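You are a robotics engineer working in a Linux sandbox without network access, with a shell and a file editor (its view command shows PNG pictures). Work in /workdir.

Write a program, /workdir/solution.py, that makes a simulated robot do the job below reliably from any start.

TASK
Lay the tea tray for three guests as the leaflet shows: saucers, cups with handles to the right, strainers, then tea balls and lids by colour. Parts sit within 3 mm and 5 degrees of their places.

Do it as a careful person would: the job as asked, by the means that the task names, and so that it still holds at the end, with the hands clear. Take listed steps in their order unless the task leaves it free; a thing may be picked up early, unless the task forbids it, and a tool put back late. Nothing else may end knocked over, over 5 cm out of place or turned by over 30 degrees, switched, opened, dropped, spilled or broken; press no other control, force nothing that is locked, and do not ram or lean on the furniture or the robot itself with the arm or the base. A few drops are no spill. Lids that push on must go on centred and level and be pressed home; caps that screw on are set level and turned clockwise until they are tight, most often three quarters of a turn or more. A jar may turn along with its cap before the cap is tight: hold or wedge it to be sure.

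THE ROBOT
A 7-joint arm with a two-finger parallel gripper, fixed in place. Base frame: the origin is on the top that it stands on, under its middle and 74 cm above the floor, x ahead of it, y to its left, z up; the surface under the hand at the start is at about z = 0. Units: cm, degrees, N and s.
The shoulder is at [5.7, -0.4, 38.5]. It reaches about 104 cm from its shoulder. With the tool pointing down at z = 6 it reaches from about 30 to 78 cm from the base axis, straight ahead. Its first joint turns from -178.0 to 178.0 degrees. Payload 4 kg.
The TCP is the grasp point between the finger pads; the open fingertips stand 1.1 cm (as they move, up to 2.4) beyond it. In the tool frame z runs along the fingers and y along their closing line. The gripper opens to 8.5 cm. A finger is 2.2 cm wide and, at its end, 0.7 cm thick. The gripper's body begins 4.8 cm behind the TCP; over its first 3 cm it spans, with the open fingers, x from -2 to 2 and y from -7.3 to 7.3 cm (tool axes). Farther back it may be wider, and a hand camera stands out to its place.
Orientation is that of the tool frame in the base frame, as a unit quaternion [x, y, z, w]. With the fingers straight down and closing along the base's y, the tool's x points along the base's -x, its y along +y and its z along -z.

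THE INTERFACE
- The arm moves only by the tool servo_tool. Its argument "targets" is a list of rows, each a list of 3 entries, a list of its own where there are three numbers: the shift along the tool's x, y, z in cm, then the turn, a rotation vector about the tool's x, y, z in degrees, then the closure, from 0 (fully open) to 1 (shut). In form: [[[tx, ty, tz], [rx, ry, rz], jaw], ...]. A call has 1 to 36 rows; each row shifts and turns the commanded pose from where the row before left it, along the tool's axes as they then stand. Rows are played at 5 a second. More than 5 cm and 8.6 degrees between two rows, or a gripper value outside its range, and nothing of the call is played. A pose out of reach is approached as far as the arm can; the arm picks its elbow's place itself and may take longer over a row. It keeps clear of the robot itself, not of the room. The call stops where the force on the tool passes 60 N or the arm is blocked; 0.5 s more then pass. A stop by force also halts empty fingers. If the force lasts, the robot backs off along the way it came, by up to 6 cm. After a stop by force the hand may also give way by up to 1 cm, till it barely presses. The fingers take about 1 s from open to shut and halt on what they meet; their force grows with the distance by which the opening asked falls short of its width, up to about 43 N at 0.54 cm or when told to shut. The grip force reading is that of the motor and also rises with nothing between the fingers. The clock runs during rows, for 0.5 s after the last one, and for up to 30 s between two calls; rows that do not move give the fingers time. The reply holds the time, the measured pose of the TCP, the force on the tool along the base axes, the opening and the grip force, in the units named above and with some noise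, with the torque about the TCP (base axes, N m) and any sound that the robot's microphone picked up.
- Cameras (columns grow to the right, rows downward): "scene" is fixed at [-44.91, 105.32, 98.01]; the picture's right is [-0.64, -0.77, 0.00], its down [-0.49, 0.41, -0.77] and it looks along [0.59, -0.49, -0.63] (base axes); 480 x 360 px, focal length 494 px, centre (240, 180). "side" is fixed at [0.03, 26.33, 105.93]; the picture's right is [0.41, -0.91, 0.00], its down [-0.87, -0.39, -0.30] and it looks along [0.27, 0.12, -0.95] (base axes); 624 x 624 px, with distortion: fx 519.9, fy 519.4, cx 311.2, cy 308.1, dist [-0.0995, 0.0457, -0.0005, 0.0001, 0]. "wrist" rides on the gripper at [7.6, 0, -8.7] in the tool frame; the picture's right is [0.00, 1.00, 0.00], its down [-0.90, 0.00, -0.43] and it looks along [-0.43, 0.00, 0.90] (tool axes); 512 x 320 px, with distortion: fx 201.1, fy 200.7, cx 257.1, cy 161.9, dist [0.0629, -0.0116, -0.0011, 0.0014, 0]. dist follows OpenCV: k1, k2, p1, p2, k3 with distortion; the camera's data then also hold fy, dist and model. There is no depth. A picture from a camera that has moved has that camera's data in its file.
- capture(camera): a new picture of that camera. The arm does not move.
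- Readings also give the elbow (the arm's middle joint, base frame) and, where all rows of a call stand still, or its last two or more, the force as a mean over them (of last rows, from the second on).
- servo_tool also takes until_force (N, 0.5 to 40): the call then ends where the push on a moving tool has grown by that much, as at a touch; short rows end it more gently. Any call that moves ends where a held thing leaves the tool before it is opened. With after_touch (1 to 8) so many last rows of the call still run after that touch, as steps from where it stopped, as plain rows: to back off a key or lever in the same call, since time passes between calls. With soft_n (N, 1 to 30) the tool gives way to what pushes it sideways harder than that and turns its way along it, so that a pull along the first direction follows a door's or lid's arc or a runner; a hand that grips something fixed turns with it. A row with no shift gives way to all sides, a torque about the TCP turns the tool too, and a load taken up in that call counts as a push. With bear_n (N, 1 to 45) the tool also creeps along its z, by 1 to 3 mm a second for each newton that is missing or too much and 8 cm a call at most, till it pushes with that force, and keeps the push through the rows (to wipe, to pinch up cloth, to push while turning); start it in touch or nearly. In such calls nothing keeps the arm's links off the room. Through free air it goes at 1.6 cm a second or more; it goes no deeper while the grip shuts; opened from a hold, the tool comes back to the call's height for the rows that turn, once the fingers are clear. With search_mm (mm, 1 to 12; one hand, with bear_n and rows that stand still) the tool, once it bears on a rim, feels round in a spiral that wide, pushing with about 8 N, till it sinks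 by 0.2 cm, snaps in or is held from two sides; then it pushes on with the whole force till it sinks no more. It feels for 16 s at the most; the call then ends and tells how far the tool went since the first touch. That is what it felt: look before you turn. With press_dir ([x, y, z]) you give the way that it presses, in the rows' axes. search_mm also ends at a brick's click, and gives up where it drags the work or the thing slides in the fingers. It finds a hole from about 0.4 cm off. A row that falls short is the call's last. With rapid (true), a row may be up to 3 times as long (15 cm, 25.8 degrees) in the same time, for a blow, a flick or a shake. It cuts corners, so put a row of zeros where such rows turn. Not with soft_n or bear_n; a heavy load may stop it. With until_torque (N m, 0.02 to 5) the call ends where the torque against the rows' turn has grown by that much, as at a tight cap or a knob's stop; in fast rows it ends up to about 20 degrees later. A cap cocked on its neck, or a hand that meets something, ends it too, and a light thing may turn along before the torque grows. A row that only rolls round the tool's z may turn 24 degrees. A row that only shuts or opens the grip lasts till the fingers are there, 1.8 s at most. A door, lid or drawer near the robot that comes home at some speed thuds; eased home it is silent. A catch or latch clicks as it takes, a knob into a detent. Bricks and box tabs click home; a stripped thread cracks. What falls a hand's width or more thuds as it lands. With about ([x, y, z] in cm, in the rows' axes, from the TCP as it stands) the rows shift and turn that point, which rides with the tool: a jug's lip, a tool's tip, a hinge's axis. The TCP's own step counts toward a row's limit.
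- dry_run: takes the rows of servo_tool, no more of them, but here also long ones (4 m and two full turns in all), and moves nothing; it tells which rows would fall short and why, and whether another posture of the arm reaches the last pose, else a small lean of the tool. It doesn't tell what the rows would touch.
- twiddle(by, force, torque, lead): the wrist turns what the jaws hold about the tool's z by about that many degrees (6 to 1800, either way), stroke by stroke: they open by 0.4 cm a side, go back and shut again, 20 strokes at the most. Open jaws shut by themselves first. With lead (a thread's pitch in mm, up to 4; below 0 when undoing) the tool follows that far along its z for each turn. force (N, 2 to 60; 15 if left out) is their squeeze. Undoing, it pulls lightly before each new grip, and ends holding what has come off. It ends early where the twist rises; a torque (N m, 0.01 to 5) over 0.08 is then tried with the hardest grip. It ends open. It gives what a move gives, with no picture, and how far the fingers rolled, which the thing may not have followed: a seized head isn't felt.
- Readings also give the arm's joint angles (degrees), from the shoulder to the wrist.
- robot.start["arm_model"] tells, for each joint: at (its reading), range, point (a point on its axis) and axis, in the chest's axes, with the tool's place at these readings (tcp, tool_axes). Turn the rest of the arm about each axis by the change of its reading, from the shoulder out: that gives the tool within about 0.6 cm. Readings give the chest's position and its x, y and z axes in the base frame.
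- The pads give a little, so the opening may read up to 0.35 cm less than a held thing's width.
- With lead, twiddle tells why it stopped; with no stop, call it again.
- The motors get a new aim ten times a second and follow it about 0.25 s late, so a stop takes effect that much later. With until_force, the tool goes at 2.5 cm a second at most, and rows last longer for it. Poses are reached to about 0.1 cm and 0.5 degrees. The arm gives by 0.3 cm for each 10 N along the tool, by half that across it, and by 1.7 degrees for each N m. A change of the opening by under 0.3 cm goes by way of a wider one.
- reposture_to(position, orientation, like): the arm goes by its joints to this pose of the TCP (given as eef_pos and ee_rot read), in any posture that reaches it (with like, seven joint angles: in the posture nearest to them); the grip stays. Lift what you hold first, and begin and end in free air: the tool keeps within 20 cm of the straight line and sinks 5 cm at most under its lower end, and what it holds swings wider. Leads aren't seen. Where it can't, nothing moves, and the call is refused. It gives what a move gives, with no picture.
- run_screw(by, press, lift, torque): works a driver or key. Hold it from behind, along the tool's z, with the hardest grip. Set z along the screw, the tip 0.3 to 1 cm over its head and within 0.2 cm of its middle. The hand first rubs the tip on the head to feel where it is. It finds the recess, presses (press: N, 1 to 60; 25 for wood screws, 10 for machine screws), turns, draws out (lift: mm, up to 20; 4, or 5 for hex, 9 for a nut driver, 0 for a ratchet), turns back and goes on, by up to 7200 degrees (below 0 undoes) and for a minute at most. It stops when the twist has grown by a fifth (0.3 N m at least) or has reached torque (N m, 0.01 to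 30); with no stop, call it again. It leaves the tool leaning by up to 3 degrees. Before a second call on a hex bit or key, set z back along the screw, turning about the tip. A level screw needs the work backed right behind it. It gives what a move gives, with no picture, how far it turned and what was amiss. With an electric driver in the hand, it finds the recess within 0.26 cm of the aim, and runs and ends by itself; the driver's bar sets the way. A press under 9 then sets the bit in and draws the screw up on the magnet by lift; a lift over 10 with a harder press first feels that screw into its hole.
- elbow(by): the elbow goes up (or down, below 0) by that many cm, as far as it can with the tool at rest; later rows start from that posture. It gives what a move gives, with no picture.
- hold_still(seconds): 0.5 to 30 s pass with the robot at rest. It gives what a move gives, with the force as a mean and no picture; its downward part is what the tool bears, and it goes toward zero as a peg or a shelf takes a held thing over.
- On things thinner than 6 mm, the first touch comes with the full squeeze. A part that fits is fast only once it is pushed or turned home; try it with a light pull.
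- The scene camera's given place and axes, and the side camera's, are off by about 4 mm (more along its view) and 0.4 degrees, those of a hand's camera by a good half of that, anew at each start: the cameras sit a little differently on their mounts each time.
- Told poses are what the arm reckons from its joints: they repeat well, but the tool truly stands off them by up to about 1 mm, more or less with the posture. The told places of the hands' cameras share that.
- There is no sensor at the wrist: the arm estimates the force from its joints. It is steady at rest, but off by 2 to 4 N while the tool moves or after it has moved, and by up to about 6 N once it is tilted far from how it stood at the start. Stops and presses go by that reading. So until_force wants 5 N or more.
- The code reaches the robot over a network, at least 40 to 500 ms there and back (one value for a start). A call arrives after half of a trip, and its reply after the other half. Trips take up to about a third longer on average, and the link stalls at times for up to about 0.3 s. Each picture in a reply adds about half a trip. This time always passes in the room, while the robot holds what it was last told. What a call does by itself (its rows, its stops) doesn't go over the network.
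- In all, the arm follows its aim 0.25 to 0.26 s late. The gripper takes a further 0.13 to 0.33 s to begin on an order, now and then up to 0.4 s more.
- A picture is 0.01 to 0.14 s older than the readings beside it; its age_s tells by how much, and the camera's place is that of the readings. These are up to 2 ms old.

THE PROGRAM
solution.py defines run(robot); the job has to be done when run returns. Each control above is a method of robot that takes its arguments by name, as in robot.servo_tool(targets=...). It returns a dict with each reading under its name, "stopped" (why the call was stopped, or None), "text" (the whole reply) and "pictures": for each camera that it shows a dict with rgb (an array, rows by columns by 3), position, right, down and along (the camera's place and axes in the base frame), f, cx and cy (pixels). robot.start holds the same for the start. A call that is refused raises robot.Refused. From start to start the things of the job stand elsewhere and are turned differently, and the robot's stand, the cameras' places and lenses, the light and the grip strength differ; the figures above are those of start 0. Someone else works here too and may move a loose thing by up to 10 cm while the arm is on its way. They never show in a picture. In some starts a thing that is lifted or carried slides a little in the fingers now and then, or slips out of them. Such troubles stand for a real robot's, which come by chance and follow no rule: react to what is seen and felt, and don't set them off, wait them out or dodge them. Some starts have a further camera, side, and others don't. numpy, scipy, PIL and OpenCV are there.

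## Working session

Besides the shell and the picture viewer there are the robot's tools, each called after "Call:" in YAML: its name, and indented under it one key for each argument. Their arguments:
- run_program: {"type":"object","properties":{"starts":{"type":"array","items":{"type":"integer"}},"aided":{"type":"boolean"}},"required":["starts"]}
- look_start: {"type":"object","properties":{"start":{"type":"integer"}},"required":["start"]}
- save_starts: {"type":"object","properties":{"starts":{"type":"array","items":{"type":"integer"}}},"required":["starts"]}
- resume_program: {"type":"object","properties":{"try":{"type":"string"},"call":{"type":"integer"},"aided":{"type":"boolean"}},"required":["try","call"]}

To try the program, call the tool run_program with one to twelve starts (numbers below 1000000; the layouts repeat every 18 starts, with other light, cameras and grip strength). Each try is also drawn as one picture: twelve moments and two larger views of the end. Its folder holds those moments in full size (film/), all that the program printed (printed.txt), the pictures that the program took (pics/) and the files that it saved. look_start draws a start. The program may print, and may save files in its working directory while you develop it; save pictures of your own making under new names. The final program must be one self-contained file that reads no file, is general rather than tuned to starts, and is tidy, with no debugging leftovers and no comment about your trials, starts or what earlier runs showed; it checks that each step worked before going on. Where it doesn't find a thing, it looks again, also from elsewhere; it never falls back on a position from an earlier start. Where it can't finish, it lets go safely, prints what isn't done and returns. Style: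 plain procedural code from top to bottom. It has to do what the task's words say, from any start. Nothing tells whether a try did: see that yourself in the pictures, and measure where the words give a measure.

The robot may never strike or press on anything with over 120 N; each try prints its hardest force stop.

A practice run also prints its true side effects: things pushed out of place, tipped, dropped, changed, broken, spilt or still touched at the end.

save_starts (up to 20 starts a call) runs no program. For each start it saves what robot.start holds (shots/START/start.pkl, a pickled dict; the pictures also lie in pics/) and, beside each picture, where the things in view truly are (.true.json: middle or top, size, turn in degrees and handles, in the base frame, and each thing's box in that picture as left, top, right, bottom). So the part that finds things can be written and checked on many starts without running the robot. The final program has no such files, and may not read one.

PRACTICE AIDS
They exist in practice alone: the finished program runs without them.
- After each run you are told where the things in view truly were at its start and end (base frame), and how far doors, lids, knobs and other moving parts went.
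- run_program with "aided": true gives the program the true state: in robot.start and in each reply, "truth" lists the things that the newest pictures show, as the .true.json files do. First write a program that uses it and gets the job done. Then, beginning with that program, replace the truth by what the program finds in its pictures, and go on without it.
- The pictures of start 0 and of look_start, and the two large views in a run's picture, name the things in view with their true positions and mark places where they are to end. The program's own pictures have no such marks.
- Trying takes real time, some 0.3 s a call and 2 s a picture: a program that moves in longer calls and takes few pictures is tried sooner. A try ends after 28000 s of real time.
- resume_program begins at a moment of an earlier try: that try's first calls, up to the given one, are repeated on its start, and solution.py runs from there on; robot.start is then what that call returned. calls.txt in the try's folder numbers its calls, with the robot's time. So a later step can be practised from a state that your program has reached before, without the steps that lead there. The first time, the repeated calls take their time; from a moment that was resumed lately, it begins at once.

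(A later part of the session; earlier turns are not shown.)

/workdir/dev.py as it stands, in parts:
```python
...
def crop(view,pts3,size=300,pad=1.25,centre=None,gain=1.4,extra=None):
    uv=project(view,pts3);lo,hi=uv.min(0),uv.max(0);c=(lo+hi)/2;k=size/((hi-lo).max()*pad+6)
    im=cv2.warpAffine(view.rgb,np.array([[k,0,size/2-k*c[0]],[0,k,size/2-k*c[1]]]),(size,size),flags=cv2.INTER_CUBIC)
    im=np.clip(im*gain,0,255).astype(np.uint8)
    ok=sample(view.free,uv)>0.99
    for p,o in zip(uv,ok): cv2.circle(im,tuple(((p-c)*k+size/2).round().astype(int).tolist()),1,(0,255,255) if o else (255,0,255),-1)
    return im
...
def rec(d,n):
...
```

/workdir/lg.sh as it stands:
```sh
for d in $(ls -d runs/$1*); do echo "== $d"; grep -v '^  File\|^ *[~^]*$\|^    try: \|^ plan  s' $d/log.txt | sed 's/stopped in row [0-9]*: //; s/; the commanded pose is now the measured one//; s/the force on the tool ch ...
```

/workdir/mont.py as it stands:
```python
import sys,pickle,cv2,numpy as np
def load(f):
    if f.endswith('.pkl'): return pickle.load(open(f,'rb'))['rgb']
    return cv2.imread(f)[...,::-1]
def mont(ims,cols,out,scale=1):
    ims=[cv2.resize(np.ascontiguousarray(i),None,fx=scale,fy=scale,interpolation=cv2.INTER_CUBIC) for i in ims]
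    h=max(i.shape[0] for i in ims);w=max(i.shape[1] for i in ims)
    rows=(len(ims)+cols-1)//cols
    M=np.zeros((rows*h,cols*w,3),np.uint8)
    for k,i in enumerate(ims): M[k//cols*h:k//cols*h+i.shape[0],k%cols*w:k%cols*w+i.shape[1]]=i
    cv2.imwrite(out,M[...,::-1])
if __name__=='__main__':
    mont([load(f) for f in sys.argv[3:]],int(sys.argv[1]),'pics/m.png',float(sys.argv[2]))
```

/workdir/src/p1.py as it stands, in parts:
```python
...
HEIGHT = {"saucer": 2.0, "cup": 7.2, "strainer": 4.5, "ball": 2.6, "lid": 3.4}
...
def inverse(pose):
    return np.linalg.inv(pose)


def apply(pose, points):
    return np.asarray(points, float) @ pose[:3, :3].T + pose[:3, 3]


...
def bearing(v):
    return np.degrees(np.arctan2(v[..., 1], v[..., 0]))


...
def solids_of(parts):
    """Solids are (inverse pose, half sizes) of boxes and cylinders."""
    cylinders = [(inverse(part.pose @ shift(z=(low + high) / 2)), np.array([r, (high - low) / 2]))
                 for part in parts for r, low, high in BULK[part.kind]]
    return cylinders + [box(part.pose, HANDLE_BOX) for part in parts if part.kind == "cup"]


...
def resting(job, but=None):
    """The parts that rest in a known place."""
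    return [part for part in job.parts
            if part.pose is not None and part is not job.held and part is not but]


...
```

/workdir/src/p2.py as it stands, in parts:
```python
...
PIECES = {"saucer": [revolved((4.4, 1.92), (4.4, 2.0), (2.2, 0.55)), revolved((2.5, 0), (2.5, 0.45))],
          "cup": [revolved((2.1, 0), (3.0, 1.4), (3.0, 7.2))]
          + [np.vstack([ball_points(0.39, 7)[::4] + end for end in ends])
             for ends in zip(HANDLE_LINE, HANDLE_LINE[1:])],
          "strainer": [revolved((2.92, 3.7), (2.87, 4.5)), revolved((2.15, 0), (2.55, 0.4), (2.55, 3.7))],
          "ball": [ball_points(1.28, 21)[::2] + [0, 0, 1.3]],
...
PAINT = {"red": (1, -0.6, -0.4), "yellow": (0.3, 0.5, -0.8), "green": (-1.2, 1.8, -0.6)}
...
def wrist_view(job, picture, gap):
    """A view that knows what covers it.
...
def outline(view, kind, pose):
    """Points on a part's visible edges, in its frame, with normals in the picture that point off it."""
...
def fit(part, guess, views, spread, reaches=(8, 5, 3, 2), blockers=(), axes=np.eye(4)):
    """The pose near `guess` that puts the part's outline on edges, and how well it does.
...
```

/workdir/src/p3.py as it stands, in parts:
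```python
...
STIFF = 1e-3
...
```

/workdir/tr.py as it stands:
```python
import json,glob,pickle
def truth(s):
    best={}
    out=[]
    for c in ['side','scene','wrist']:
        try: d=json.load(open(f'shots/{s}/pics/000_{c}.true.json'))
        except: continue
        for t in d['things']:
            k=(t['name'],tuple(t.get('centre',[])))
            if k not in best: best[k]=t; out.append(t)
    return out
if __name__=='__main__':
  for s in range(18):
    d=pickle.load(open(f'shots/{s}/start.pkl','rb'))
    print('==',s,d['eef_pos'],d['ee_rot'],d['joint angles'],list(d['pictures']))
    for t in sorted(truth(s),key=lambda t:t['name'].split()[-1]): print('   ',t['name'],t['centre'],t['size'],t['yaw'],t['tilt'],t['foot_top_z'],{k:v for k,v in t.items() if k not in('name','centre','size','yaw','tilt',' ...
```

Call:
run_program:
  starts: [100,101,102,103,104,105,106,107,108,109,110,111]
  aided: true

```text
start 100: the program ran to its end; ended at 781 s after 361 calls; force stops 0; side effects: none; picture: runs/044_start100/film.png
truly, at the start (base frame, cm): bamboo tea tray middle [37.8, 35.0, 2.4], turned -90.0 degrees; saucer middle [41.8, 70.0, 1.9], turned -90.0 degrees; yellow tea cup middle [30.8, -5.3, 4.5], turned -72.0 degrees; tea strainer middle [34.4, 6.6, 3.2], turned 8.0 degrees; yellow tea ball middle [12.9, 50.9, 1.3], turned -98.0 degrees; yellow cup lid middle [14.6, 29.6, 2.3], turned -32.0 degrees; saucer middle [29.3, 70.0, 1.9], turned -90.0 degrees; red tea cup middle [42.3, 11.2, 4.5], turned -90.0 degrees; tea strainer middle [22.3, 14.0, 3.2], turned -90.0 degrees; red tea ball middle [12.9, 63.2, 1.3], turned -119.0 degrees; red cup lid middle [24.9, 24.6, 2.6], turned 28.0 degrees; saucer middle [40.3, 58.5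, 1.9], turned -90.0 degrees; green tea cup middle [57.1, 7.6, 3.6], turned 78.0 degrees; tea strainer middle [21.3, 4.5, 3.2], turned -90.0 degrees; green tea ball middle [28.1, 53.1, 2.2], turned 37.0 degrees; green cup lid middle [18.5, 43.7, 2.6], turned -176.0 degrees
truly, at the end (base frame, cm): bamboo tea tray middle [37.9, 35.0, 2.4], turned -90.0 degrees; saucer middle [37.7, 24.6, 2.5], turned -158.0 degrees; yellow tea cup middle [37.6, 44.2, 5.9], turned -90.0 degrees; tea strainer middle [37.6, 45.5, 8.1], turned 51.0 degrees; yellow tea ball middle [37.7, 45.5, 7.6], turned -62.0 degrees; yellow cup lid middle [37.6, 45.4, 11.4], turned -50.0 degrees; saucer middle [37.7, 35.0, 2.5], turned -160.0 degrees; red tea cup middle [37.7, 33.8, 5.9], turned -89.0 degrees; tea strainer middle [37.6, 35.1, 8.1], turned -82.0 degrees; red tea ball middle [37.6, 35.1, 7.6], turned -92.0 degrees; red cup lid middle [37.6, 35.0, 11.4], turned 25.0 degrees; saucer middle [37.6, 45.5, 2.5], turned -154.0 degrees; green tea cup middle [37.6, 23.3, 5.9], turned -89.0 degrees; tea strainer middle [37.6, 24.6, 8.1], turned -54.0 degrees; green tea ball middle [37.7, 24.7, 7.6], turned 5.0 degrees; green cup lid middle [37.6, 24.7, 11.4], turned 143.0 degrees
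Looking again: there is no clear way for the hand.
Looking again: the green ball does not show in its place.
The tray is laid.

start 101: the program ran to its end; ended at 873 s after 458 calls; force stops 0; side effects: none; picture: runs/044_start101/film.png
truly, at the start (base frame, cm): bamboo tea tray middle [37.8, 40.0, 2.4], turned -90.0 degrees; saucer middle [41.8, 75.0, 1.9], turned -90.0 degrees; yellow tea cup middle [31.3, 5.2, 4.5], turned -90.0 degrees; tea strainer middle [32.3, 17.5, 3.2], turned -90.0 degrees; yellow tea ball middle [21.8, 61.4, 2.2], turned 71.0 degrees; yellow cup lid middle [22.8, 40.0, 2.6], turned -90.0 degrees; saucer middle [29.3, 75.0, 1.9], turned -90.0 degrees; red tea cup middle [42.3, 16.2, 4.5], turned -90.0 degrees; tea strainer middle [23.2, 20.7, 3.2], turned -60.0 degrees; red tea ball middle [11.6, 68.3, 1.3], turned 98.0 degrees; red cup lid middle [19.0, 31.6, 2.6], turned 57.0 degrees; saucer middle [40.3, 63.5, 1.9], turned -90.0 degrees; green tea cup middle [42.4, -0.4, 4.5], turned -52.0 degrees; tea strainer middle [22.5, 6.3, 3.2], turned -168.0 degrees; green tea ball middle [30.0, 67.4, 2.2], turned -8.0 degrees; green cup lid middle [26.3, 49.2, 2.6], turned -20.0 degrees
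truly, at the end (base frame, cm): bamboo tea tray middle [37.9, 40.0, 2.4], turned -90.0 degrees; saucer middle [37.8, 29.7, 2.5], turned -159.0 degrees; yellow tea cup middle [37.7, 49.2, 5.9], turned -90.0 degrees; tea strainer middle [37.6, 50.5, 8.1], turned -70.0 degrees; yellow tea ball middle [37.6, 50.6, 7.6], turned 50.0 degrees; yellow cup lid middle [37.6, 50.5, 11.4], turned -105.0 degrees; saucer middle [37.7, 40.1, 2.5], turned -160.0 degrees; red tea cup middle [37.7, 38.8, 5.9], turned -89.0 degrees; tea strainer middle [37.7, 40.1, 8.1], turned -60.0 degrees; red tea ball middle [37.7, 40.1, 7.6], turned 66.0 degrees; red cup lid middle [37.7, 40.1, 11.4], turned 41.0 degrees; saucer middle [37.6, 50.4, 2.5], turned -149.0 degrees; green tea cup middle [37.7, 28.3, 5.9], turned -90.0 degrees; tea strainer middle [37.7, 29.6, 8.1], turned -118.0 degrees; green tea ball middle [37.6, 29.8, 7.6], turned -36.0 degrees; green cup lid middle [37.7, 29.6, 11.4], turned -44.0 degrees
Looking again: the saucer is not where it was.
Looking again: stopped in row 10: the held thing left the tool; the commanded pose is now the measured one.
Looking again: the grip on the green cup has not held.
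The tray is laid.

start 102: the program ran to its end; ended at 628 s after 353 calls; force stops 0; side effects: none; picture: runs/044_start102/film.png
truly, at the start (base frame, cm): bamboo tea tray middle [37.8, 35.0, 2.4], turned -90.0 degrees; saucer middle [41.8, 70.0, 1.9], turned -90.0 degrees; yellow tea cup middle [32.1, -7.4, 4.3], turned 60.0 degrees; tea strainer middle [32.3, 12.5, 3.2], turned -90.0 degrees; yellow tea ball middle [21.3, 54.0, 2.4], turned -90.0 degrees; yellow cup lid middle [20.3, 34.1, 2.6], turned -40.0 degrees; saucer middle [29.3, 70.0, 1.9], turned -90.0 degrees; red tea cup middle [42.3, 11.2, 4.5], turned -90.0 degrees; tea strainer middle [23.7, 15.3, 3.2], turned 17.0 degrees; red tea ball middle [16.1, 57.1, 2.2], turned -113.0 degrees; red cup lid middle [19.6, 24.4, 2.6], turned 76.0 degrees; saucer middle [40.3, 58.5, 1.9], turned -90.0 degrees; green tea cup middle [46.6, -3.1, 4.5], turned 37.0 degrees; tea strainer middle [24.6, 6.9, 3.2], turned 0.0 degrees; green tea ball middle [26.3, 56.6, 2.2], turned -28.0 degrees; green cup lid middle [21.5, 46.2, 2.6], turned 140.0 degrees
truly, at the end (base frame, cm): bamboo tea tray middle [37.8, 35.0, 2.4], turned -90.0 degrees; saucer middle [37.6, 24.6, 2.5], turned -158.0 degrees; yellow tea cup middle [37.6, 44.2, 5.9], turned -90.0 degrees; tea strainer middle [37.6, 45.5, 8.1], turned -67.0 degrees; yellow tea ball middle [37.5, 45.4, 7.6], turned -110.0 degrees; yellow cup lid middle [37.6, 45.5, 11.4], turned -52.0 degrees; saucer middle [37.6, 35.1, 2.5], turned -161.0 degrees; red tea cup middle [37.7, 33.7, 5.9], turned -89.0 degrees; tea strainer middle [37.6, 35.0, 8.1], turned 1.0 degrees; red tea ball middle [37.6, 35.1, 7.6], turned -145.0 degrees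; red cup lid middle [37.6, 35.0, 11.4], turned 63.0 degrees; saucer middle [37.6, 45.5, 2.5], turned -162.0 degrees; green tea cup middle [37.6, 23.3, 5.9], turned -90.0 degrees; tea strainer middle [37.6, 24.7, 8.1], turned -24.0 degrees; green tea ball middle [37.7, 24.7, 7.6], turned -64.0 degrees; green cup lid middle [37.7, 24.6, 11.4], turned 104.0 degrees
Looking again: stopped in row 5: the held thing left the tool; the commanded pose is now the measured one.
Looking again: the grip on the red lid has not held.
The tray is laid.

start 103: the program ran to its end; ended at 708 s after 356 calls; force stops 0; side effects: none; picture: runs/044_start103/film.png
truly, at the start (base frame, cm): bamboo tea tray middle [37.8, 40.0, 2.4], turned -90.0 degrees; saucer middle [41.8, 75.0, 1.9], turned -90.0 degrees; yellow tea cup middle [31.3, 5.2, 4.5], turned -90.0 degrees; tea strainer middle [29.8, 16.8, 3.2], turned 84.0 degrees; yellow tea ball middle [22.7, 61.7, 2.2], turned -56.0 degrees; yellow cup lid middle [25.8, 38.4, 2.6], turned 55.0 degrees; saucer middle [29.3, 75.0, 1.9], turned -90.0 degrees; red tea cup middle [42.1, 17.9, 4.5], turned -173.0 degrees; tea strainer middle [22.3, 19.0, 3.2], turned -90.0 degrees; red tea ball middle [16.1, 65.4, 2.2], turned 148.0 degrees; red cup lid middle [8.0, 38.2, 1.7], turned -68.0 degrees; saucer middle [40.3, 63.5, 1.9], turned -90.0 degrees; green tea cup middle [42.3, 5.2, 4.5], turned -90.0 degrees; tea strainer middle [22.8, 4.5, 3.2], turned 86.0 degrees; green tea ball middle [31.1, 64.9, 2.2], turned -79.0 degrees; green cup lid middle [23.2, 51.4, 2.6], turned 147.0 degrees
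truly, at the end (base frame, cm): bamboo tea tray middle [37.9, 40.0, 2.4], turned -90.0 degrees; saucer middle [37.7, 29.7, 2.5], turned -158.0 degrees; yellow tea cup middle [37.6, 49.2, 5.9], turned -91.0 degrees; tea strainer middle [37.6, 50.4, 8.1], turned 134.0 degrees; yellow tea ball middle [37.5, 50.4, 7.6], turned -76.0 degrees; yellow cup lid middle [37.6, 50.5, 11.4], turned 45.0 degrees; saucer middle [37.7, 40.0, 2.5], turned -161.0 degrees; red tea cup middle [37.7, 38.8, 5.9], turned -90.0 degrees; tea strainer middle [37.6, 40.0, 8.1], turned -167.0 degrees; red tea ball middle [37.5, 39.9, 7.6], turned 120.0 degrees; red cup lid middle [37.6, 40.0, 11.4], turned -106.0 degrees; saucer middle [37.6, 50.4, 2.5], turned -158.0 degrees; green tea cup middle [37.7, 28.3, 5.9], turned -90.0 degrees; tea strainer middle [37.6, 29.6, 8.1], turned 103.0 degrees; green tea ball middle [37.6, 29.6, 7.6], turned -103.0 degrees; green cup lid middle [37.6, 29.6, 11.4], turned 118.0 degrees
Looking again: the yellow ball does not show in its place.
The tray is laid.

start 104: the program ran to its end; ended at 712 s after 364 calls; force stops 0; side effects: none; picture: runs/044_start104/film.png
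truly, at the start (base frame, cm): bamboo tea tray middle [37.8, 30.0, 2.4], turned -90.0 degrees; saucer middle [41.8, 65.0, 1.9], turned -90.0 degrees; yellow tea cup middle [25.1, -15.2, 2.3], turned 147.0 degrees; tea strainer middle [33.1, 2.2, 3.2], turned -175.0 degrees; yellow tea ball middle [15.9, 50.1, 2.2], turned 99.0 degrees; yellow cup lid middle [23.8, 25.7, 2.6], turned 95.0 degrees; saucer middle [29.3, 65.0, 1.9], turned -90.0 degrees; red tea cup middle [42.3, 6.2, 4.5], turned -90.0 degrees; tea strainer middle [22.3, 9.0, 3.2], turned -90.0 degrees; red tea ball middle [16.7, 56.4, 2.2], turned 173.0 degrees; red cup lid middle [20.4, 16.8, 2.6], turned -80.0 degrees; saucer middle [40.3, 53.5, 1.9], turned -90.0 degrees; green tea cup middle [48.5, -10.5, 4.5], turned 17.0 degrees; tea strainer middle [23.3, 0.1, 3.2], turned 110.0 degrees; green tea ball middle [27.0, 56.0, 2.2], turned -97.0 degrees; green cup lid middle [18.3, 37.6, 2.6], turned -180.0 degrees
truly, at the end (base frame, cm): bamboo tea tray middle [37.9, 30.1, 2.4], turned -90.0 degrees; saucer middle [37.6, 19.7, 2.5], turned -155.0 degrees; yellow tea cup middle [37.6, 39.2, 5.9], turned -89.0 degrees; tea strainer middle [37.6, 40.5, 8.1], turned -128.0 degrees; yellow tea ball middle [37.6, 40.6, 7.6], turned 70.0 degrees; yellow cup lid middle [37.6, 40.5, 11.4], turned 93.0 degrees; saucer middle [37.6, 40.6, 2.5], turned -158.0 degrees; red tea cup middle [37.7, 28.9, 5.9], turned -89.0 degrees; tea strainer middle [37.6, 30.1, 8.1], turned -66.0 degrees; red tea ball middle [37.7, 30.1, 7.6], turned 136.0 degrees; red cup lid middle [37.6, 30.1, 11.4], turned -85.0 degrees; saucer middle [37.6, 30.1, 2.5], turned -158.0 degrees; green tea cup middle [37.6, 18.4, 5.9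], turned -90.0 degrees; tea strainer middle [37.6, 19.7, 8.1], turned -162.0 degrees; green tea ball middle [37.6, 19.6, 7.6], turned -132.0 degrees; green cup lid middle [37.6, 19.6, 11.4], turned 140.0 degrees
Looking again: there is no clear way for the hand.
The tray is laid.

start 105: the program ran to its end; ended at 664 s after 342 calls; force stops 0; side effects: none; picture: runs/044_start105/film.png
truly, at the start (base frame, cm): bamboo tea tray middle [37.8, 30.0, 2.4], turned -90.0 degrees; saucer middle [41.8, 65.0, 1.9], turned -90.0 degrees; yellow tea cup middle [24.6, -13.2, 4.0], turned -173.0 degrees; tea strainer middle [34.3, 1.6, 3.2], turned -98.0 degrees; yellow tea ball middle [21.3, 49.0, 2.4], turned -90.0 degrees; yellow cup lid middle [16.6, 30.5, 2.6], turned -142.0 degrees; saucer middle [29.3, 65.0, 1.9], turned -90.0 degrees; red tea cup middle [42.3, 6.2, 4.5], turned -90.0 degrees; tea strainer middle [21.0, 10.0, 3.2], turned 67.0 degrees; red tea ball middle [13.4, 58.3, 1.3], turned -39.0 degrees; red cup lid middle [22.8, 20.0, 2.6], turned -90.0 degrees; saucer middle [40.3, 53.5, 1.9], turned -90.0 degrees; green tea cup middle [46.9, -8.0, 4.5], turned 15.0 degrees; tea strainer middle [21.3, -0.5, 3.2], turned -90.0 degrees; green tea ball middle [24.8, 55.9, 2.2], turned -157.0 degrees; green cup lid middle [22.8, 40.0, 2.6], turned -90.0 degrees
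truly, at the end (base frame, cm): bamboo tea tray middle [37.9, 30.0, 2.4], turned -90.0 degrees; saucer middle [37.7, 19.6, 2.5], turned -156.0 degrees; yellow tea cup middle [37.6, 39.1, 5.9], turned -89.0 degrees; tea strainer middle [37.5, 40.4, 8.1], turned -50.0 degrees; yellow tea ball middle [37.5, 40.3, 7.6], turned -110.0 degrees; yellow cup lid middle [37.5, 40.4, 11.4], turned -163.0 degrees; saucer middle [37.6, 40.5, 2.5], turned -157.0 degrees; red tea cup middle [37.6, 28.7, 5.9], turned -89.0 degrees; tea strainer middle [37.5, 19.6, 8.1], turned 161.0 degrees; red tea ball middle [37.6, 30.1, 7.6], turned -10.0 degrees; red cup lid middle [37.6, 30.0, 11.4], turned -95.0 degrees; saucer middle [37.6, 30.0, 2.5], turned -158.0 degrees; green tea cup middle [37.6, 18.4, 5.9], turned -89.0 degrees; tea strainer middle [37.6, 30.0, 8.1], turned -30.0 degrees; green tea ball middle [37.6, 19.6, 7.6], turned 163.0 degrees; green cup lid middle [37.5, 19.6, 11.4], turned -126.0 degrees
Looking again: the red lid is not where it was.
The tray is laid.

start 106: the program ran to its end; ended at 576 s after 345 calls; force stops 0; side effects: none; picture: runs/044_start106/film.png
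truly, at the start (base frame, cm): bamboo tea tray middle [37.8, 30.0, 2.4], turned -90.0 degrees; saucer middle [41.8, 65.0, 1.9], turned -90.0 degrees; yellow tea cup middle [31.3, -4.8, 4.5], turned -90.0 degrees; tea strainer middle [32.3, 5.2, 3.2], turned -173.0 degrees; yellow tea ball middle [13.7, 51.4, 1.3], turned -97.0 degrees; yellow cup lid middle [26.1, 23.8, 2.6], turned -2.0 degrees; saucer middle [29.3, 65.0, 1.9], turned -90.0 degrees; red tea cup middle [42.3, 6.2, 4.5], turned -90.0 degrees; tea strainer middle [22.3, 9.0, 3.2], turned -90.0 degrees; red tea ball middle [20.3, 54.0, 2.2], turned -158.0 degrees; red cup lid middle [17.6, 19.4, 2.6], turned -43.0 degrees; saucer middle [40.3, 53.5, 1.9], turned -90.0 degrees; green tea cup middle [41.1, -4.9, 4.5], turned 142.0 degrees; tea strainer middle [21.3, -8.5, 3.2], turned -59.0 degrees; green tea ball middle [27.5, 57.3, 2.2], turned -154.0 degrees; green cup lid middle [25.0, 42.8, 2.6], turned 86.0 degrees
truly, at the end (base frame, cm): bamboo tea tray middle [37.8, 30.0, 2.4], turned -90.0 degrees; saucer middle [37.5, 19.7, 2.5], turned -154.0 degrees; yellow tea cup middle [37.7, 39.1, 5.9], turned -88.0 degrees; tea strainer middle [37.5, 40.4, 8.1], turned -133.0 degrees; yellow tea ball middle [37.5, 40.3, 7.6], turned -52.0 degrees; yellow cup lid middle [37.5, 40.4, 11.4], turned 3.0 degrees; saucer middle [37.6, 40.5, 2.5], turned -157.0 degrees; red tea cup middle [37.6, 28.8, 5.9], turned -89.0 degrees; tea strainer middle [37.5, 19.7, 8.1], turned -122.0 degrees; red tea ball middle [37.5, 30.0, 7.6], turned 169.0 degrees; red cup lid middle [37.5, 30.0, 11.4], turned -34.0 degrees; saucer middle [37.6, 30.1, 2.5], turned -158.0 degrees; green tea cup middle [37.6, 18.5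, 5.9], turned -91.0 degrees; tea strainer middle [37.5, 30.0, 8.1], turned 12.0 degrees; green tea ball middle [37.5, 19.6, 7.6], turned 170.0 degrees; green cup lid middle [37.5, 19.6, 11.4], turned 50.0 degrees
Looking again: the green ball does not show in its place.
The tray is laid.

start 107: the program ran to its end; ended at 609 s after 340 calls; force stops 0; side effects: none; picture: runs/044_start107/film.png
truly, at the start (base frame, cm): bamboo tea tray middle [37.8, 40.0, 2.4], turned -90.0 degrees; saucer middle [41.8, 75.0, 1.9], turned -90.0 degrees; yellow tea cup middle [31.3, 5.2, 4.5], turned -90.0 degrees; tea strainer middle [34.0, 16.8, 3.2], turned -139.0 degrees; yellow tea ball middle [24.3, 62.0, 2.2], turned -169.0 degrees; yellow cup lid middle [13.8, 44.0, 2.2], turned -53.0 degrees; saucer middle [29.3, 75.0, 1.9], turned -90.0 degrees; red tea cup middle [42.3, 16.2, 4.5], turned -90.0 degrees; tea strainer middle [24.5, 19.6, 3.2], turned -5.0 degrees; red tea ball middle [20.3, 67.0, 2.4], turned -90.0 degrees; red cup lid middle [25.1, 30.7, 2.6], turned -139.0 degrees; saucer middle [40.3, 63.5, 1.9], turned -90.0 degrees; green tea cup middle [43.7, 3.8, 4.5], turned -100.0 degrees; tea strainer middle [21.3, 9.5, 3.2], turned -90.0 degrees; green tea ball middle [31.3, 67.3, 2.2], turned 168.0 degrees; green cup lid middle [25.9, 50.6, 2.6], turned -85.0 degrees
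truly, at the end (base frame, cm): bamboo tea tray middle [37.8, 40.0, 2.4], turned -90.0 degrees; saucer middle [37.7, 29.7, 2.5], turned -158.0 degrees; yellow tea cup middle [37.7, 49.1, 5.9], turned -90.0 degrees; tea strainer middle [37.6, 50.4, 8.1], turned -113.0 degrees; yellow tea ball middle [37.6, 50.2, 7.6], turned 174.0 degrees; yellow cup lid middle [37.6, 50.4, 11.4], turned -77.0 degrees; saucer middle [37.7, 40.1, 2.5], turned -157.0 degrees; red tea cup middle [37.8, 38.7, 5.9], turned -89.0 degrees; tea strainer middle [37.7, 40.0, 8.1], turned -1.0 degrees; red tea ball middle [37.6, 40.1, 7.6], turned -114.0 degrees; red cup lid middle [37.6, 40.0, 11.4], turned -145.0 degrees; saucer middle [37.7, 50.4, 2.5], turned -154.0 degrees; green tea cup middle [37.7, 28.4, 5.9], turned -89.0 degrees; tea strainer middle [37.6, 29.7, 8.1], turned -114.0 degrees; green tea ball middle [37.8, 29.7, 7.6], turned 144.0 degrees; green cup lid middle [37.7, 29.6, 11.4], turned -109.0 degrees
Looking again: the grip on the saucer has not held.
Looking again: the grip on the saucer has not held.
The tray is laid.

start 108: the program ran to its end; ended at 651 s after 319 calls; force stops 0; side effects: none; picture: runs/044_start108/film.png
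truly, at the start (base frame, cm): bamboo tea tray middle [37.8, 40.0, 2.4], turned -90.0 degrees; saucer middle [41.8, 75.0, 1.9], turned -90.0 degrees; yellow tea cup middle [31.2, 2.2, 4.5], turned -109.0 degrees; tea strainer middle [29.7, 17.8, 3.2], turned -173.0 degrees; yellow tea ball middle [17.1, 61.4, 2.2], turned -47.0 degrees; yellow cup lid middle [13.5, 39.0, 1.8], turned -24.0 degrees; saucer middle [29.3, 75.0, 1.9], turned -90.0 degrees; red tea cup middle [42.3, 16.2, 4.5], turned -90.0 degrees; tea strainer middle [22.3, 19.0, 3.2], turned -90.0 degrees; red tea ball middle [22.4, 63.3, 2.2], turned 118.0 degrees; red cup lid middle [26.3, 27.2, 2.6], turned -88.0 degrees; saucer middle [40.3, 63.5, 1.9], turned -90.0 degrees; green tea cup middle [55.8, 11.8, 3.6], turned 30.0 degrees; tea strainer middle [21.3, 9.5, 3.2], turned -90.0 degrees; green tea ball middle [29.5, 67.6, 2.2], turned -74.0 degrees; green cup lid middle [22.8, 50.0, 2.6], turned -90.0 degrees
truly, at the end (base frame, cm): bamboo tea tray middle [37.8, 40.0, 2.4], turned -90.0 degrees; saucer middle [37.6, 29.7, 2.5], turned -158.0 degrees; yellow tea cup middle [37.6, 49.2, 5.9], turned -89.0 degrees; tea strainer middle [37.6, 50.5, 8.1], turned -131.0 degrees; yellow tea ball middle [37.6, 50.5, 7.6], turned -67.0 degrees; yellow cup lid middle [37.6, 50.4, 11.4], turned -49.0 degrees; saucer middle [37.6, 40.1, 2.5], turned -161.0 degrees; red tea cup middle [37.7, 38.7, 5.9], turned -89.0 degrees; tea strainer middle [37.6, 40.1, 8.1], turned -86.0 degrees; red tea ball middle [37.6, 40.2, 7.6], turned 94.0 degrees; red cup lid middle [37.6, 40.1, 11.4], turned -87.0 degrees; saucer middle [37.6, 50.5, 2.5], turned -154.0 degrees; green tea cup middle [37.7, 28.3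, 5.9], turned -90.0 degrees; tea strainer middle [37.6, 29.6, 8.1], turned -66.0 degrees; green tea ball middle [37.7, 29.7, 7.6], turned -101.0 degrees; green cup lid middle [37.6, 29.7, 11.4], turned -119.0 degrees
The tray is laid.

start 109: the program ran to its end; ended at 576 s after 323 calls; force stops 0; side effects: none; picture: runs/044_start109/film.png
truly, at the start (base frame, cm): bamboo tea tray middle [37.8, 40.0, 2.4], turned -90.0 degrees; saucer middle [41.8, 75.0, 1.9], turned -90.0 degrees; yellow tea cup middle [31.1, 4.4, 4.5], turned -6.0 degrees; tea strainer middle [31.1, 18.8, 3.2], turned 171.0 degrees; yellow tea ball middle [11.6, 52.7, 1.3], turned 172.0 degrees; yellow cup lid middle [12.6, 41.1, 1.7], turned 69.0 degrees; saucer middle [29.3, 75.0, 1.9], turned -90.0 degrees; red tea cup middle [42.3, 16.2, 4.5], turned -90.0 degrees; tea strainer middle [22.3, 19.0, 3.2], turned -90.0 degrees; red tea ball middle [11.4, 68.5, 1.3], turned -87.0 degrees; red cup lid middle [14.1, 28.8, 2.2], turned 7.0 degrees; saucer middle [40.3, 63.5, 1.9], turned -90.0 degrees; green tea cup middle [44.0, -0.4, 4.5], turned -23.0 degrees; tea strainer middle [21.3, 9.5, 3.2], turned -90.0 degrees; green tea ball middle [25.7, 61.6, 2.2], turned 101.0 degrees; green cup lid middle [22.8, 50.0, 2.6], turned -90.0 degrees
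truly, at the end (base frame, cm): bamboo tea tray middle [37.9, 40.0, 2.4], turned -90.0 degrees; saucer middle [37.7, 29.6, 2.5], turned -159.0 degrees; yellow tea cup middle [37.6, 49.1, 5.9], turned -89.0 degrees; tea strainer middle [37.5, 50.4, 8.1], turned -174.0 degrees; yellow tea ball middle [37.6, 50.5, 7.6], turned 144.0 degrees; yellow cup lid middle [37.5, 50.4, 11.4], turned 44.0 degrees; saucer middle [37.6, 40.1, 2.5], turned -160.0 degrees; red tea cup middle [37.6, 38.8, 5.9], turned -90.0 degrees; tea strainer middle [37.6, 40.0, 8.1], turned -114.0 degrees; red tea ball middle [37.6, 40.1, 7.6], turned -119.0 degrees; red cup lid middle [37.7, 39.9, 11.4], turned -20.0 degrees; saucer middle [37.6, 50.5, 2.5], turned -153.0 degrees; green tea cup middle [37.7, 28.3, 5.9], turned -90.0 degrees; tea strainer middle [37.6, 29.6, 8.1], turned -70.0 degrees; green tea ball middle [37.6, 29.6, 7.6], turned 72.0 degrees; green cup lid middle [37.5, 29.5, 11.4], turned -118.0 degrees
The tray is laid.

start 110: the program ran to its end; ended at 735 s after 397 calls; force stops 0; side effects: none; picture: runs/044_start110/film.png
truly, at the start (base frame, cm): bamboo tea tray middle [55.0, 1.6, 2.4], turned -135.0 degrees; saucer middle [82.6, 23.5, 1.9], turned -135.0 degrees; yellow tea cup middle [24.4, -19.5, 4.5], turned -3.0 degrees; tea strainer middle [36.7, -11.5, 3.2], turned -73.0 degrees; yellow tea ball middle [52.3, 32.7, 1.3], turned 67.0 degrees; yellow cup lid middle [47.9, 11.5, 2.6], turned -179.0 degrees; saucer middle [73.8, 32.3, 1.9], turned -135.0 degrees; red tea cup middle [41.4, -21.6, 4.5], turned 137.0 degrees; tea strainer middle [29.2, -2.3, 3.2], turned -135.0 degrees; red tea ball middle [62.3, 37.8, 2.2],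 turned 136.0 degrees; red cup lid middle [34.2, 7.9, 2.6], turned 82.0 degrees; saucer middle [73.4, 16.4, 1.9], turned -135.0 degrees; green tea cup middle [41.0, -36.7, 3.7], turned -133.0 degrees; tea strainer middle [21.8, -8.3, 3.2], turned -135.0 degrees; green tea ball middle [64.9, 24.9, 2.4], turned -135.0 degrees; green cup lid middle [53.7, 19.1, 2.6], turned 112.0 degrees
truly, at the end (base frame, cm): bamboo tea tray middle [55.1, 1.5, 2.4], turned -135.0 degrees; saucer middle [47.6, -5.6, 2.5], turned 156.0 degrees; yellow tea cup middle [61.4, 8.2, 5.9], turned -134.0 degrees; tea strainer middle [62.3, 9.2, 8.1], turned -77.0 degrees; yellow tea ball middle [62.3, 9.1, 7.6], turned 119.0 degrees; yellow cup lid middle [62.3, 9.2, 11.4], turned 173.0 degrees; saucer middle [55.0, 1.8, 2.5], turned 157.0 degrees; red tea cup middle [54.0, 0.8, 5.9], turned -134.0 degrees; tea strainer middle [54.9, 1.7, 8.1], turned -179.0 degrees; red tea ball middle [54.9, 1.7, 7.6], turned 107.0 degrees; red cup lid middle [55.0, 1.7, 11.4], turned 71.0 degrees; saucer middle [62.3, 9.1, 2.5], turned 161.0 degrees; green tea cup middle [46.7, -6.6, 5.9], turned -135.0 degrees; tea strainer middle [47.6, -5.7, 8.1], turned 174.0 degrees; green tea ball middle [47.6, -5.7, 7.6], turned -167.0 degrees; green cup lid middle [47.5, -5.6, 11.4], turned 86.0 degrees
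Looking again: stopped in row 5: the held thing left the tool; the commanded pose is now the measured one.
The tray is laid.

start 111: the program ran to its end; ended at 580 s after 354 calls; force stops 0; side effects: none; picture: runs/044_start111/film.png
truly, at the start (base frame, cm): bamboo tea tray middle [37.8, 40.0, 2.4], turned -90.0 degrees; saucer middle [41.8, 75.0, 1.9], turned -90.0 degrees; yellow tea cup middle [30.9, 1.1, 4.5], turned -74.0 degrees; tea strainer middle [32.3, 12.0, 3.2], turned 133.0 degrees; yellow tea ball middle [16.2, 58.4, 2.2], turned -178.0 degrees; yellow cup lid middle [8.2, 50.3, 1.7], turned -105.0 degrees; saucer middle [31.0, 75.4, 1.9], turned 83.0 degrees; red tea cup middle [42.3, 16.2, 4.5], turned -90.0 degrees; tea strainer middle [22.3, 19.0, 3.2], turned -90.0 degrees; red tea ball middle [18.9, 63.3, 2.2], turned 81.0 degrees; red cup lid middle [22.5, 32.4, 2.6], turned 175.0 degrees; saucer middle [40.3, 63.5, 1.9], turned -90.0 degrees; green tea cup middle [46.8, 5.5, 4.5], turned 138.0 degrees; tea strainer middle [21.3, 9.5, 3.2], turned -90.0 degrees; green tea ball middle [25.6, 64.8, 2.2], turned 95.0 degrees; green cup lid middle [22.8, 48.4, 2.6], turned -120.0 degrees
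truly, at the end (base frame, cm): bamboo tea tray middle [37.9, 40.0, 2.4], turned -90.0 degrees; saucer middle [37.7, 29.7, 2.5], turned -157.0 degrees; yellow tea cup middle [37.7, 49.2, 5.9], turned -89.0 degrees; tea strainer middle [37.6, 50.5, 8.1], turned 164.0 degrees; yellow tea ball middle [37.6, 50.4, 7.6], turned 157.0 degrees; yellow cup lid middle [37.6, 50.5, 11.4], turned -138.0 degrees; saucer middle [37.7, 40.1, 2.5], turned 12.0 degrees; red tea cup middle [37.8, 38.8, 5.9], turned -89.0 degrees; tea strainer middle [37.6, 40.1, 8.1], turned -22.0 degrees; red tea ball middle [37.5, 40.1, 7.6], turned 53.0 degrees; red cup lid middle [37.7, 40.1, 11.4], turned 162.0 degrees; saucer middle [37.7, 50.5, 2.5], turned -154.0 degrees; green tea cup middle [37.7, 28.5, 5.9], turned -90.0 degrees; tea strainer middle [37.7, 29.7, 8.1], turned -126.0 degrees; green tea ball middle [37.6, 29.7, 7.6], turned 67.0 degrees; green cup lid middle [37.6, 29.7, 11.4], turned -148.0 degrees
The tray is laid.
```

```bash
cd /workdir; python3 res.py 044; sh lg.sh 044 | grep "!!\|==\|\*\*\|ASIDE\|PUTAWAY\|found \[(" | grep -v "OFF" | cut -c1-200
```

```text
044_start100 sa 0.16 0.02 0.02 | cu 0.13(+0) 0.07(+1) 0.15(+1) | st 0.16 0.16 0.12 | ba 0.10 0.16 0.10 | li 0.12 0.12 0.16 | laid 15 t 780.5 cpu 40 !! 2
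044_start101 sa 0.12 0.10 0.13 | cu 0.05(+0) 0.07(+1) 0.05(+0) | st 0.16 0.10 0.02 | ba 0.23 0.10 0.23 | li 0.16 0.10 0.02 | laid 15 t 873.1 cpu 49 !! 10
044_start102 sa 0.10 0.10 0.02 | cu 0.05(+0) 0.08(+1) 0.05(+0) | st 0.10 0.02 0.10 | ba 0.12 0.10 0.13 | li 0.10 0.02 0.08 | laid 15 t 628.1 cpu 39 !! 3
044_start103 sa 0.12 0.02 0.10 | cu 0.11(-1) 0.05(+0) 0.05(+0) | st 0.12 0.12 0.12 | ba 0.22 0.24 0.12 | li 0.16 0.12 0.12 | laid 15 t 707.3 cpu 39 !! 2
044_start104 sa 0.16 0.12 0.12 | cu 0.15(+1) 0.07(+1) 0.13(+0) | st 0.12 0.12 0.12 | ba 0.16 0.02 0.16 | li 0.12 0.12 0.16 | laid 15 t 712.0 cpu 115 !! 1
044_start105 sa 0.16 0.12 0.02 | cu 0.15(+1) 0.15(+1) 0.15(+1) | st 0.22 0.12 0.22 | ba 0.24 0.16 0.12 | li 0.22 0.12 0.22 | laid 15 t 664.2 cpu 38 !! 1
044_start106 sa 0.10 0.10 0.16 | cu 0.06(+2) 0.07(+1) 0.15(-1) | st 0.12 0.12 0.16 | ba 0.16 0.12 0.12 | li 0.12 0.12 0.12 | laid 15 t 575.7 cpu 38 !! 1
044_start107 sa 0.08 0.13 0.13 | cu 0.09(+0) 0.17(+1) 0.08(+1) | st 0.02 0.08 0.10 | ba 0.20 0.10 0.21 | li 0.02 0.02 0.08 | laid 15 t 609.1 cpu 41 !! 4
044_start108 sa 0.10 0.10 0.10 | cu 0.07(+1) 0.08(+1) 0.09(+0) | st 0.10 0.10 0.02 | ba 0.10 0.20 0.13 | li 0.02 0.10 0.10 | laid 15 t 650.5 cpu 36 !! 0
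044_start109 sa 0.16 0.16 0.02 | cu 0.15(+1) 0.13(+0) 0.05(+0) | st 0.22 0.12 0.12 | ba 0.16 0.16 0.12 | li 0.22 0.10 0.24 | laid 15 t 576.2 cpu 37 !! 2
044_start110 sa 0.12 0.17 0.13 | cu 0.13(+1) 0.13(+1) 0.04(+0) | st 0.22 0.10 0.03 | ba 0.12 0.10 0.03 | li 0.22 0.08 0.17 | laid 15 t 735.3 cpu 57 !! 4
044_start111 sa 0.10 0.10 0.10 | cu 0.07(+1) 0.08(+1) 0.15(+0) | st 0.16 0.16 0.10 | ba 0.12 0.24 0.16 | li 0.16 0.10 0.16 | laid 15 t 580.1 cpu 36 !! 2
== runs/044_start100
!! travel: there is no clear way for the hand [ -9 54 -27 92 33 42 76]
!! lay: the green ball does not show in its place [ 25 30 -18 120 17 33 -26]
 found [('green ball', [37.6, 24.6, 6.4], 'err [ 0.02 -0. 0.08] tilt 0.0/1')] v72
== runs/044_start101
!! hover: the saucer is not where it was [ 65 71 13 42 -14 68 12]
 found [(' saucer', [43.3, 62.6, 0.9], 'err [0.09 0.04 0. ] tilt 0.0/0')] v10
!! travel: the held thing left the tool stopped in row 10: the held thing left the tool; the commanded pose is now the measured one [ 50 41 28 115 -36 33 -33]
 found [('green cup', [48.7, 10.6, 3.0], 'err [ 0.22 -0.06 0.19] tilt 83.1/84 yaw 0.0')] v52
ASIDE green cup
!! see_held: the green cup does not lie in the fingers as it should [ 58 59 31 107 9 20 7]
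!! take: the grip on the green cup has not held [ 62 54 32 107 9 26 6]
ASIDE green cup
 PUTAWAY green cup
== runs/044_start102
!! take: the held thing left the tool stopped in row 5: the held thing left the tool; the commanded pose is now the measured one [ 55 71 -11 52 12 58 2]
 found [(' saucer', [40.2, 58.0, 0.9], 'err [ 0.06 -0.01 0. ] tilt 0.0/0')] v10
!! see_held: the red lid is not in the fingers [ 61 43 1 138 21 -1 -21]
!! take: the grip on the red lid has not held [ 61 43 1 138 21 -1 -21]
 found [('red lid', [19.5, 24.4, 0.9], 'err [0.04 0.01 0. ] tilt 0.0/0')] v79
== runs/044_start103
!! lay: the yellow ball does not show in its place [ 51 47 -13 80 12 53 -6]
 found [('yellow ball', [37.4, 50.3, 6.3], 'err [-0.05 -0.02 -0.04] tilt 0.0/1')] v60
== runs/044_start104
!! travel: there is no clear way for the hand [-47 11 -15 118 4 63 1]
ASIDE yellow cup
 PUTAWAY yellow cup
== runs/044_start105
 ** MOVED red cup lid [22.8, 20.0, 2.6] [23.6, 12.6, 2.6] 0 v65
!! hover: the red lid is not where it was [ 46 34 -5 141 30 6 -28]
 found [('red lid', [23.5, 12.6, 0.9], 'err [-0.08 -0.05 -0. ] tilt 0.0/0')] v75
== runs/044_start106
!! lay: the green ball does not show in its place [ 20 28 -16 125 15 29 -17]
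 found [('green ball', [37.5, 19.6, 6.3], 'err [-0.04 -0.03 0.02] tilt 0.0/77')] v69
== runs/044_start107
!! see_held: the saucer is not in the fingers [74 80 7 30 -8 60 2]
!! take: the grip on the saucer has not held [74 80 7 30 -8 60 2]
 found [(' saucer', [23.4, 74.7, 0.9], 'err [0. 0.02 0. ] tilt 0.0/0')] v16
!! see_held: the saucer is not in the fingers [78 76 5 39 -7 55 6]
!! take: the grip on the saucer has not held [78 76 5 39 -7 55 6]
 found [(' saucer', [23.6, 74.6, 0.9], 'err [-0.03 -0.06 0. ] tilt 0.0/0')] v20
== runs/044_start108
== runs/044_start109
== runs/044_start110
!! take: the held thing left the tool stopped in row 5: the held thing left the tool; the commanded pose is now the measured one [ 24 75 20 47 -27 41 12]
 found [(' saucer', [82.6, 23.6, 0.9], 'err [-0.04 0.04 0. ] tilt 0.0/0')] v20
ASIDE green cup
 PUTAWAY green cup
 found [('green cup', [30.8, -16.4, 3.7], 'err [-0.03 0.02 -0. ] tilt 88.0/90 yaw 1.2')] v46
ASIDE green cup
 PUTAWAY green cup
== runs/044_start111
```

```bash
cd /workdir && cat > t45.py <<'EOF'
import pickle,glob,sys,numpy as np
for d in sorted(glob.glob('runs/'+sys.argv[1]+'*')):
    last=None;out=[]
    for f in sorted(glob.glob(d+'/v*.pkl')):
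        p=pickle.load(open(f,'rb'))
        t=[t for t in p['truth'] or [] if 'tray' in t['name']]
        if not t: continue
        c=(tuple(t[0]['centre'][:2]),t[0]['yaw'])
        if c!=last:
            out.append(f"{f[-7:-4]}:{c[0]} n{sum(x is not None for x in p['places'])}")
            last=c
    print(d[-3:],*out, 'est',p['tray'][:2,3].round(2))
EOF
python3 t45.py 044; grep -h "  tray" runs/044_start10[0349]/log.txt; cat res.py
```

```text
100 000:(37.8, 35.0) n0 017:(37.9, 35.0) n1 est [37.65 35.02]
101 000:(37.8, 40.0) n0 033:(37.9, 40.0) n1 est [37.71 40.04]
102 000:(37.8, 35.0) n0 est [37.66 35.06]
103 000:(37.8, 40.0) n0 012:(37.9, 40.0) n0 est [37.57 40.  ]
104 000:(37.8, 30.0) n0 029:(37.9, 30.0) n2 033:(37.9, 30.1) n3 est [37.64 30.12]
105 000:(37.8, 30.0) n0 022:(37.9, 30.0) n2 est [37.57 30.04]
106 000:(37.8, 30.0) n0 est [37.53 30.01]
107 000:(37.8, 40.0) n0 est [37.67 40.02]
108 000:(37.8, 40.0) n0 est [37.53 40.03]
109 000:(37.8, 40.0) n0 017:(37.9, 40.0) n1 est [37.61 40.01]
110 000:(55.0, 1.6) n0 017:(55.1, 1.6) n1 025:(55.1, 1.5) n2 est [54.89  1.75]
111 000:(37.8, 40.0) n0 017:(37.9, 40.0) n1 est [37.62 40.04]
  tray v10 s0.75/1.87 [37.65 35.02  0.9 ] -89.92
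  tray v15 s0.76/1.65 [37.65 35.02  0.9 ] -89.92
  tray v20 s0.84/0.73 [37.65 35.02  0.9 ] -89.92
  tray v10 s0.79/1.80 [37.57 40.    0.9 ] -89.92
  tray v15 s0.85/1.75 [37.57 40.    0.9 ] -89.92
  tray v20 s0.84/1.00 [37.57 40.    0.9 ] -89.92
  tray v17 s0.73/1.83 [37.64 30.12  0.9 ] -89.98
  tray v22 s0.77/1.48 [37.64 30.12  0.9 ] -89.98
  tray v27 s0.90/0.73 [37.64 30.12  0.9 ] -89.98
  tray v10 s0.82/1.72 [37.61 40.01  0.9 ] -89.88
  tray v15 s0.80/1.75 [37.61 40.01  0.9 ] -89.88
  tray v20 s0.92/1.00 [37.61 40.01  0.9 ] -89.88
# final errors from the last truth of each run
import sys,glob,pickle,numpy as np,os
from tr import truth
np.set_printoptions(precision=2,suppress=True,linewidth=200)
for d in sorted(glob.glob('runs/'+sys.argv[1]+'*')):
    T={}
    fs=sorted(glob.glob(d+'/v*.pkl'))[-2:]
    L=[t for f in fs for t in pickle.load(open(f,'rb'))['truth'] or []]
    tr=[t for t in L if 'tray' in t['name']]
    if not tr: print(d,'no truth');continue
    tr=tr[-1];a=np.radians(tr['yaw']);R=np.array([[np.cos(a),np.sin(a)],[-np.sin(a),np.cos(a)]]);out={}
    for t in L:
        k=t['name'].split()[-1]
        if k not in('saucer','cup','strainer','lid','ball'): continue
        c=np.array(t['centre'][:2])
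        if k=='cup': c=c-1.25*np.array([np.cos(np.radians(t['yaw'])),np.sin(np.radians(t['yaw']))])
        l=R@(c-tr['centre'][:2])+[0,.18];i=int(np.clip(round(l[0]/10.4),-1,1));l[0]-=i*10.4
        out[k,i]=('%+.0f%+.0f'%tuple(l*100) if len(sys.argv)>2 else '%.2f'%np.hypot(*l))+('(%+d)'%(t['yaw']-tr['yaw']) if k=='cup' else '')+('T%d'%t['tilt'] if t['tilt']>1 and k!='ball' else '')
    log=open(d+'/log.txt').read()
    print(d[5:],' | '.join(k[:2]+' '+' '.join(out.get((k,i),'-') for i in(-1,0,1)) for k in('saucer','cup','strainer','ball','lid')),'|',log.strip().split('\n')[-1][4:],'!!',log.count('!!'))
```

```bash
cd /workdir && cat > t46.py <<'EOF'
exec(open('dev.py').read())
PIECES['tray']=[np.array([(x,y,z) for x in np.linspace(-16.25,16.25,27) for y in (-5.75,5.75) for z in (0,3.0)]+[(x,y,z) for y in np.linspace(-5.75,5.75,9)[1:-1] for x in (-16.25,16.25) for z in (0,3.0)])]
HEIGHT['tray']=3.0;PAINT['bamboo']=(0.8,0.1,-0.9)
T=SimpleNamespace(kind='tray',colour='bamboo')
ims=[]
for d in sorted(glob.glob('runs/'+sys.argv[1]+'*')):
    N=len(glob.glob(d+'/v*.pkl'));jl,_=rec(d,N-1);out=[]
    for ns in ((0,),(1,),(2,),(1,2),(N-2,),(N-1,),(N-2,N-1)):
        vs=[]
        for n in ns:
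            job,v=rec(d,n);job.mount,job.grey=jl.mount,jl.grey;vs.append(wrist_view(job,v.picture,v.gap))
        r=fit(T,jl.tray,vs,[.5,.5,STIFF,STIFF,STIFF,.5],(4,3,2,2),solids_of(resting(job)))
        e=(inverse(jl.tray)@r.pose)
        out.append('%+.2f %+.2f %+.2f s%.2f|'%(*e[:2,3],bearing(e[:3,0]),r.score))
        if d.endswith('100') and len(ns)==1: ims.append(crop(vs[0],apply(r.pose,outline(vs[0],'tray',r.pose)[0]),600,1.05))
    print(d[-3:],*out)
mont(ims,3,'pics/m.png')
EOF
python3 t46.py 044
```

```text
100 -0.59 +0.19 +0.03 s0.52| -1.14 +0.18 -0.06 s0.53| +0.09 +0.17 -0.11 s0.41| -0.52 +0.17 -0.08 s0.45| +0.27 +0.29 +0.10 s0.60| -0.25 +0.31 -0.12 s0.61| +0.27 +0.30 -0.02 s0.53|
101 -0.60 +0.17 -0.08 s0.52| -1.23 +0.16 -0.13 s0.57| +0.08 +0.15 -0.19 s0.39| -0.87 +0.15 -0.15 s0.43| +0.27 +0.34 +0.25 s0.59| -0.31 +0.33 -0.03 s0.60| +0.27 +0.32 +0.06 s0.52|
102 -0.62 +0.20 -0.02 s0.53| -1.19 +0.17 -0.11 s0.56| +0.09 +0.16 -0.15 s0.40| -0.55 +0.16 -0.14 s0.43| +0.30 +0.24 +0.01 s0.55| -0.24 +0.23 -0.13 s0.59| +0.22 +0.23 -0.09 s0.47|
103 -0.63 +0.21 -0.09 s0.53| -1.20 +0.18 -0.08 s0.56| +0.07 +0.17 -0.15 s0.41| -0.49 +0.17 -0.12 s0.44| +0.29 +0.24 -0.06 s0.57| -0.29 +0.28 -0.20 s0.61| +0.30 +0.26 -0.11 s0.52|
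104 +0.53 +0.19 -0.01 s0.53| -1.04 +0.17 -0.11 s0.53| +0.09 +0.19 -0.09 s0.41| -0.14 +0.18 -0.10 s0.42| +0.25 +0.29 +0.02 s0.58| -0.25 +0.29 -0.22 s0.61| +0.25 +0.28 -0.13 s0.52|
105 -0.60 +0.19 +0.05 s0.53| -0.27 +0.20 -0.03 s0.46| +0.09 +0.18 -0.06 s0.41| -0.08 +0.19 -0.05 s0.43| +0.29 +0.27 +0.22 s0.57| -0.23 +0.31 +0.11 s0.62| +0.17 +0.30 +0.21 s0.46|
106 -0.59 +0.19 +0.06 s0.52| -0.24 +0.18 -0.03 s0.45| +0.10 +0.19 +0.01 s0.40| -0.14 +0.19 -0.03 s0.42| +0.29 +0.22 +0.03 s0.56| -0.24 +0.22 -0.02 s0.60| +0.29 +0.22 +0.00 s0.51|
107 +0.59 +0.20 -0.16 s0.51| -1.09 +0.19 -0.08 s0.57| +0.08 +0.18 -0.21 s0.41| -0.58 +0.18 -0.15 s0.44| +0.27 +0.32 +0.29 s0.70| -0.23 +0.26 -0.19 s0.61| +0.27 +0.26 -0.08 s0.56|
108 -0.64 +0.17 -0.05 s0.53| -1.18 +0.17 -0.08 s0.57| +0.08 +0.17 -0.15 s0.38| -0.65 +0.17 -0.14 s0.42| +0.31 +0.24 +0.03 s0.55| -0.27 +0.22 -0.15 s0.59| -0.27 +0.23 -0.12 s0.50|
109 -0.59 +0.18 -0.11 s0.53| -1.20 +0.19 -0.06 s0.56| +0.08 +0.17 -0.20 s0.41| -0.50 +0.18 -0.12 s0.44| +0.24 +0.30 +0.18 s0.63| -0.27 +0.29 -0.09 s0.61| +0.25 +0.28 -0.02 s0.54|
110 -0.58 +0.17 -0.09 s0.53| -1.21 +0.18 -0.17 s0.57| +0.09 +0.19 -0.18 s0.41| -0.66 +0.18 -0.19 s0.43| +0.24 +0.30 +0.04 s0.61| -0.27 +0.27 -0.12 s0.59| +0.24 +0.27 -0.11 s0.53|
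111 -0.61 +0.16 -0.12 s0.52| -0.23 +0.17 -0.20 s0.45| +0.08 +0.17 -0.19 s0.40| -0.13 +0.17 -0.20 s0.43| +0.25 +0.35 +0.23 s0.59| -0.27 +0.30 -0.13 s0.60| +0.25 +0.29 -0.07 s0.51|
```

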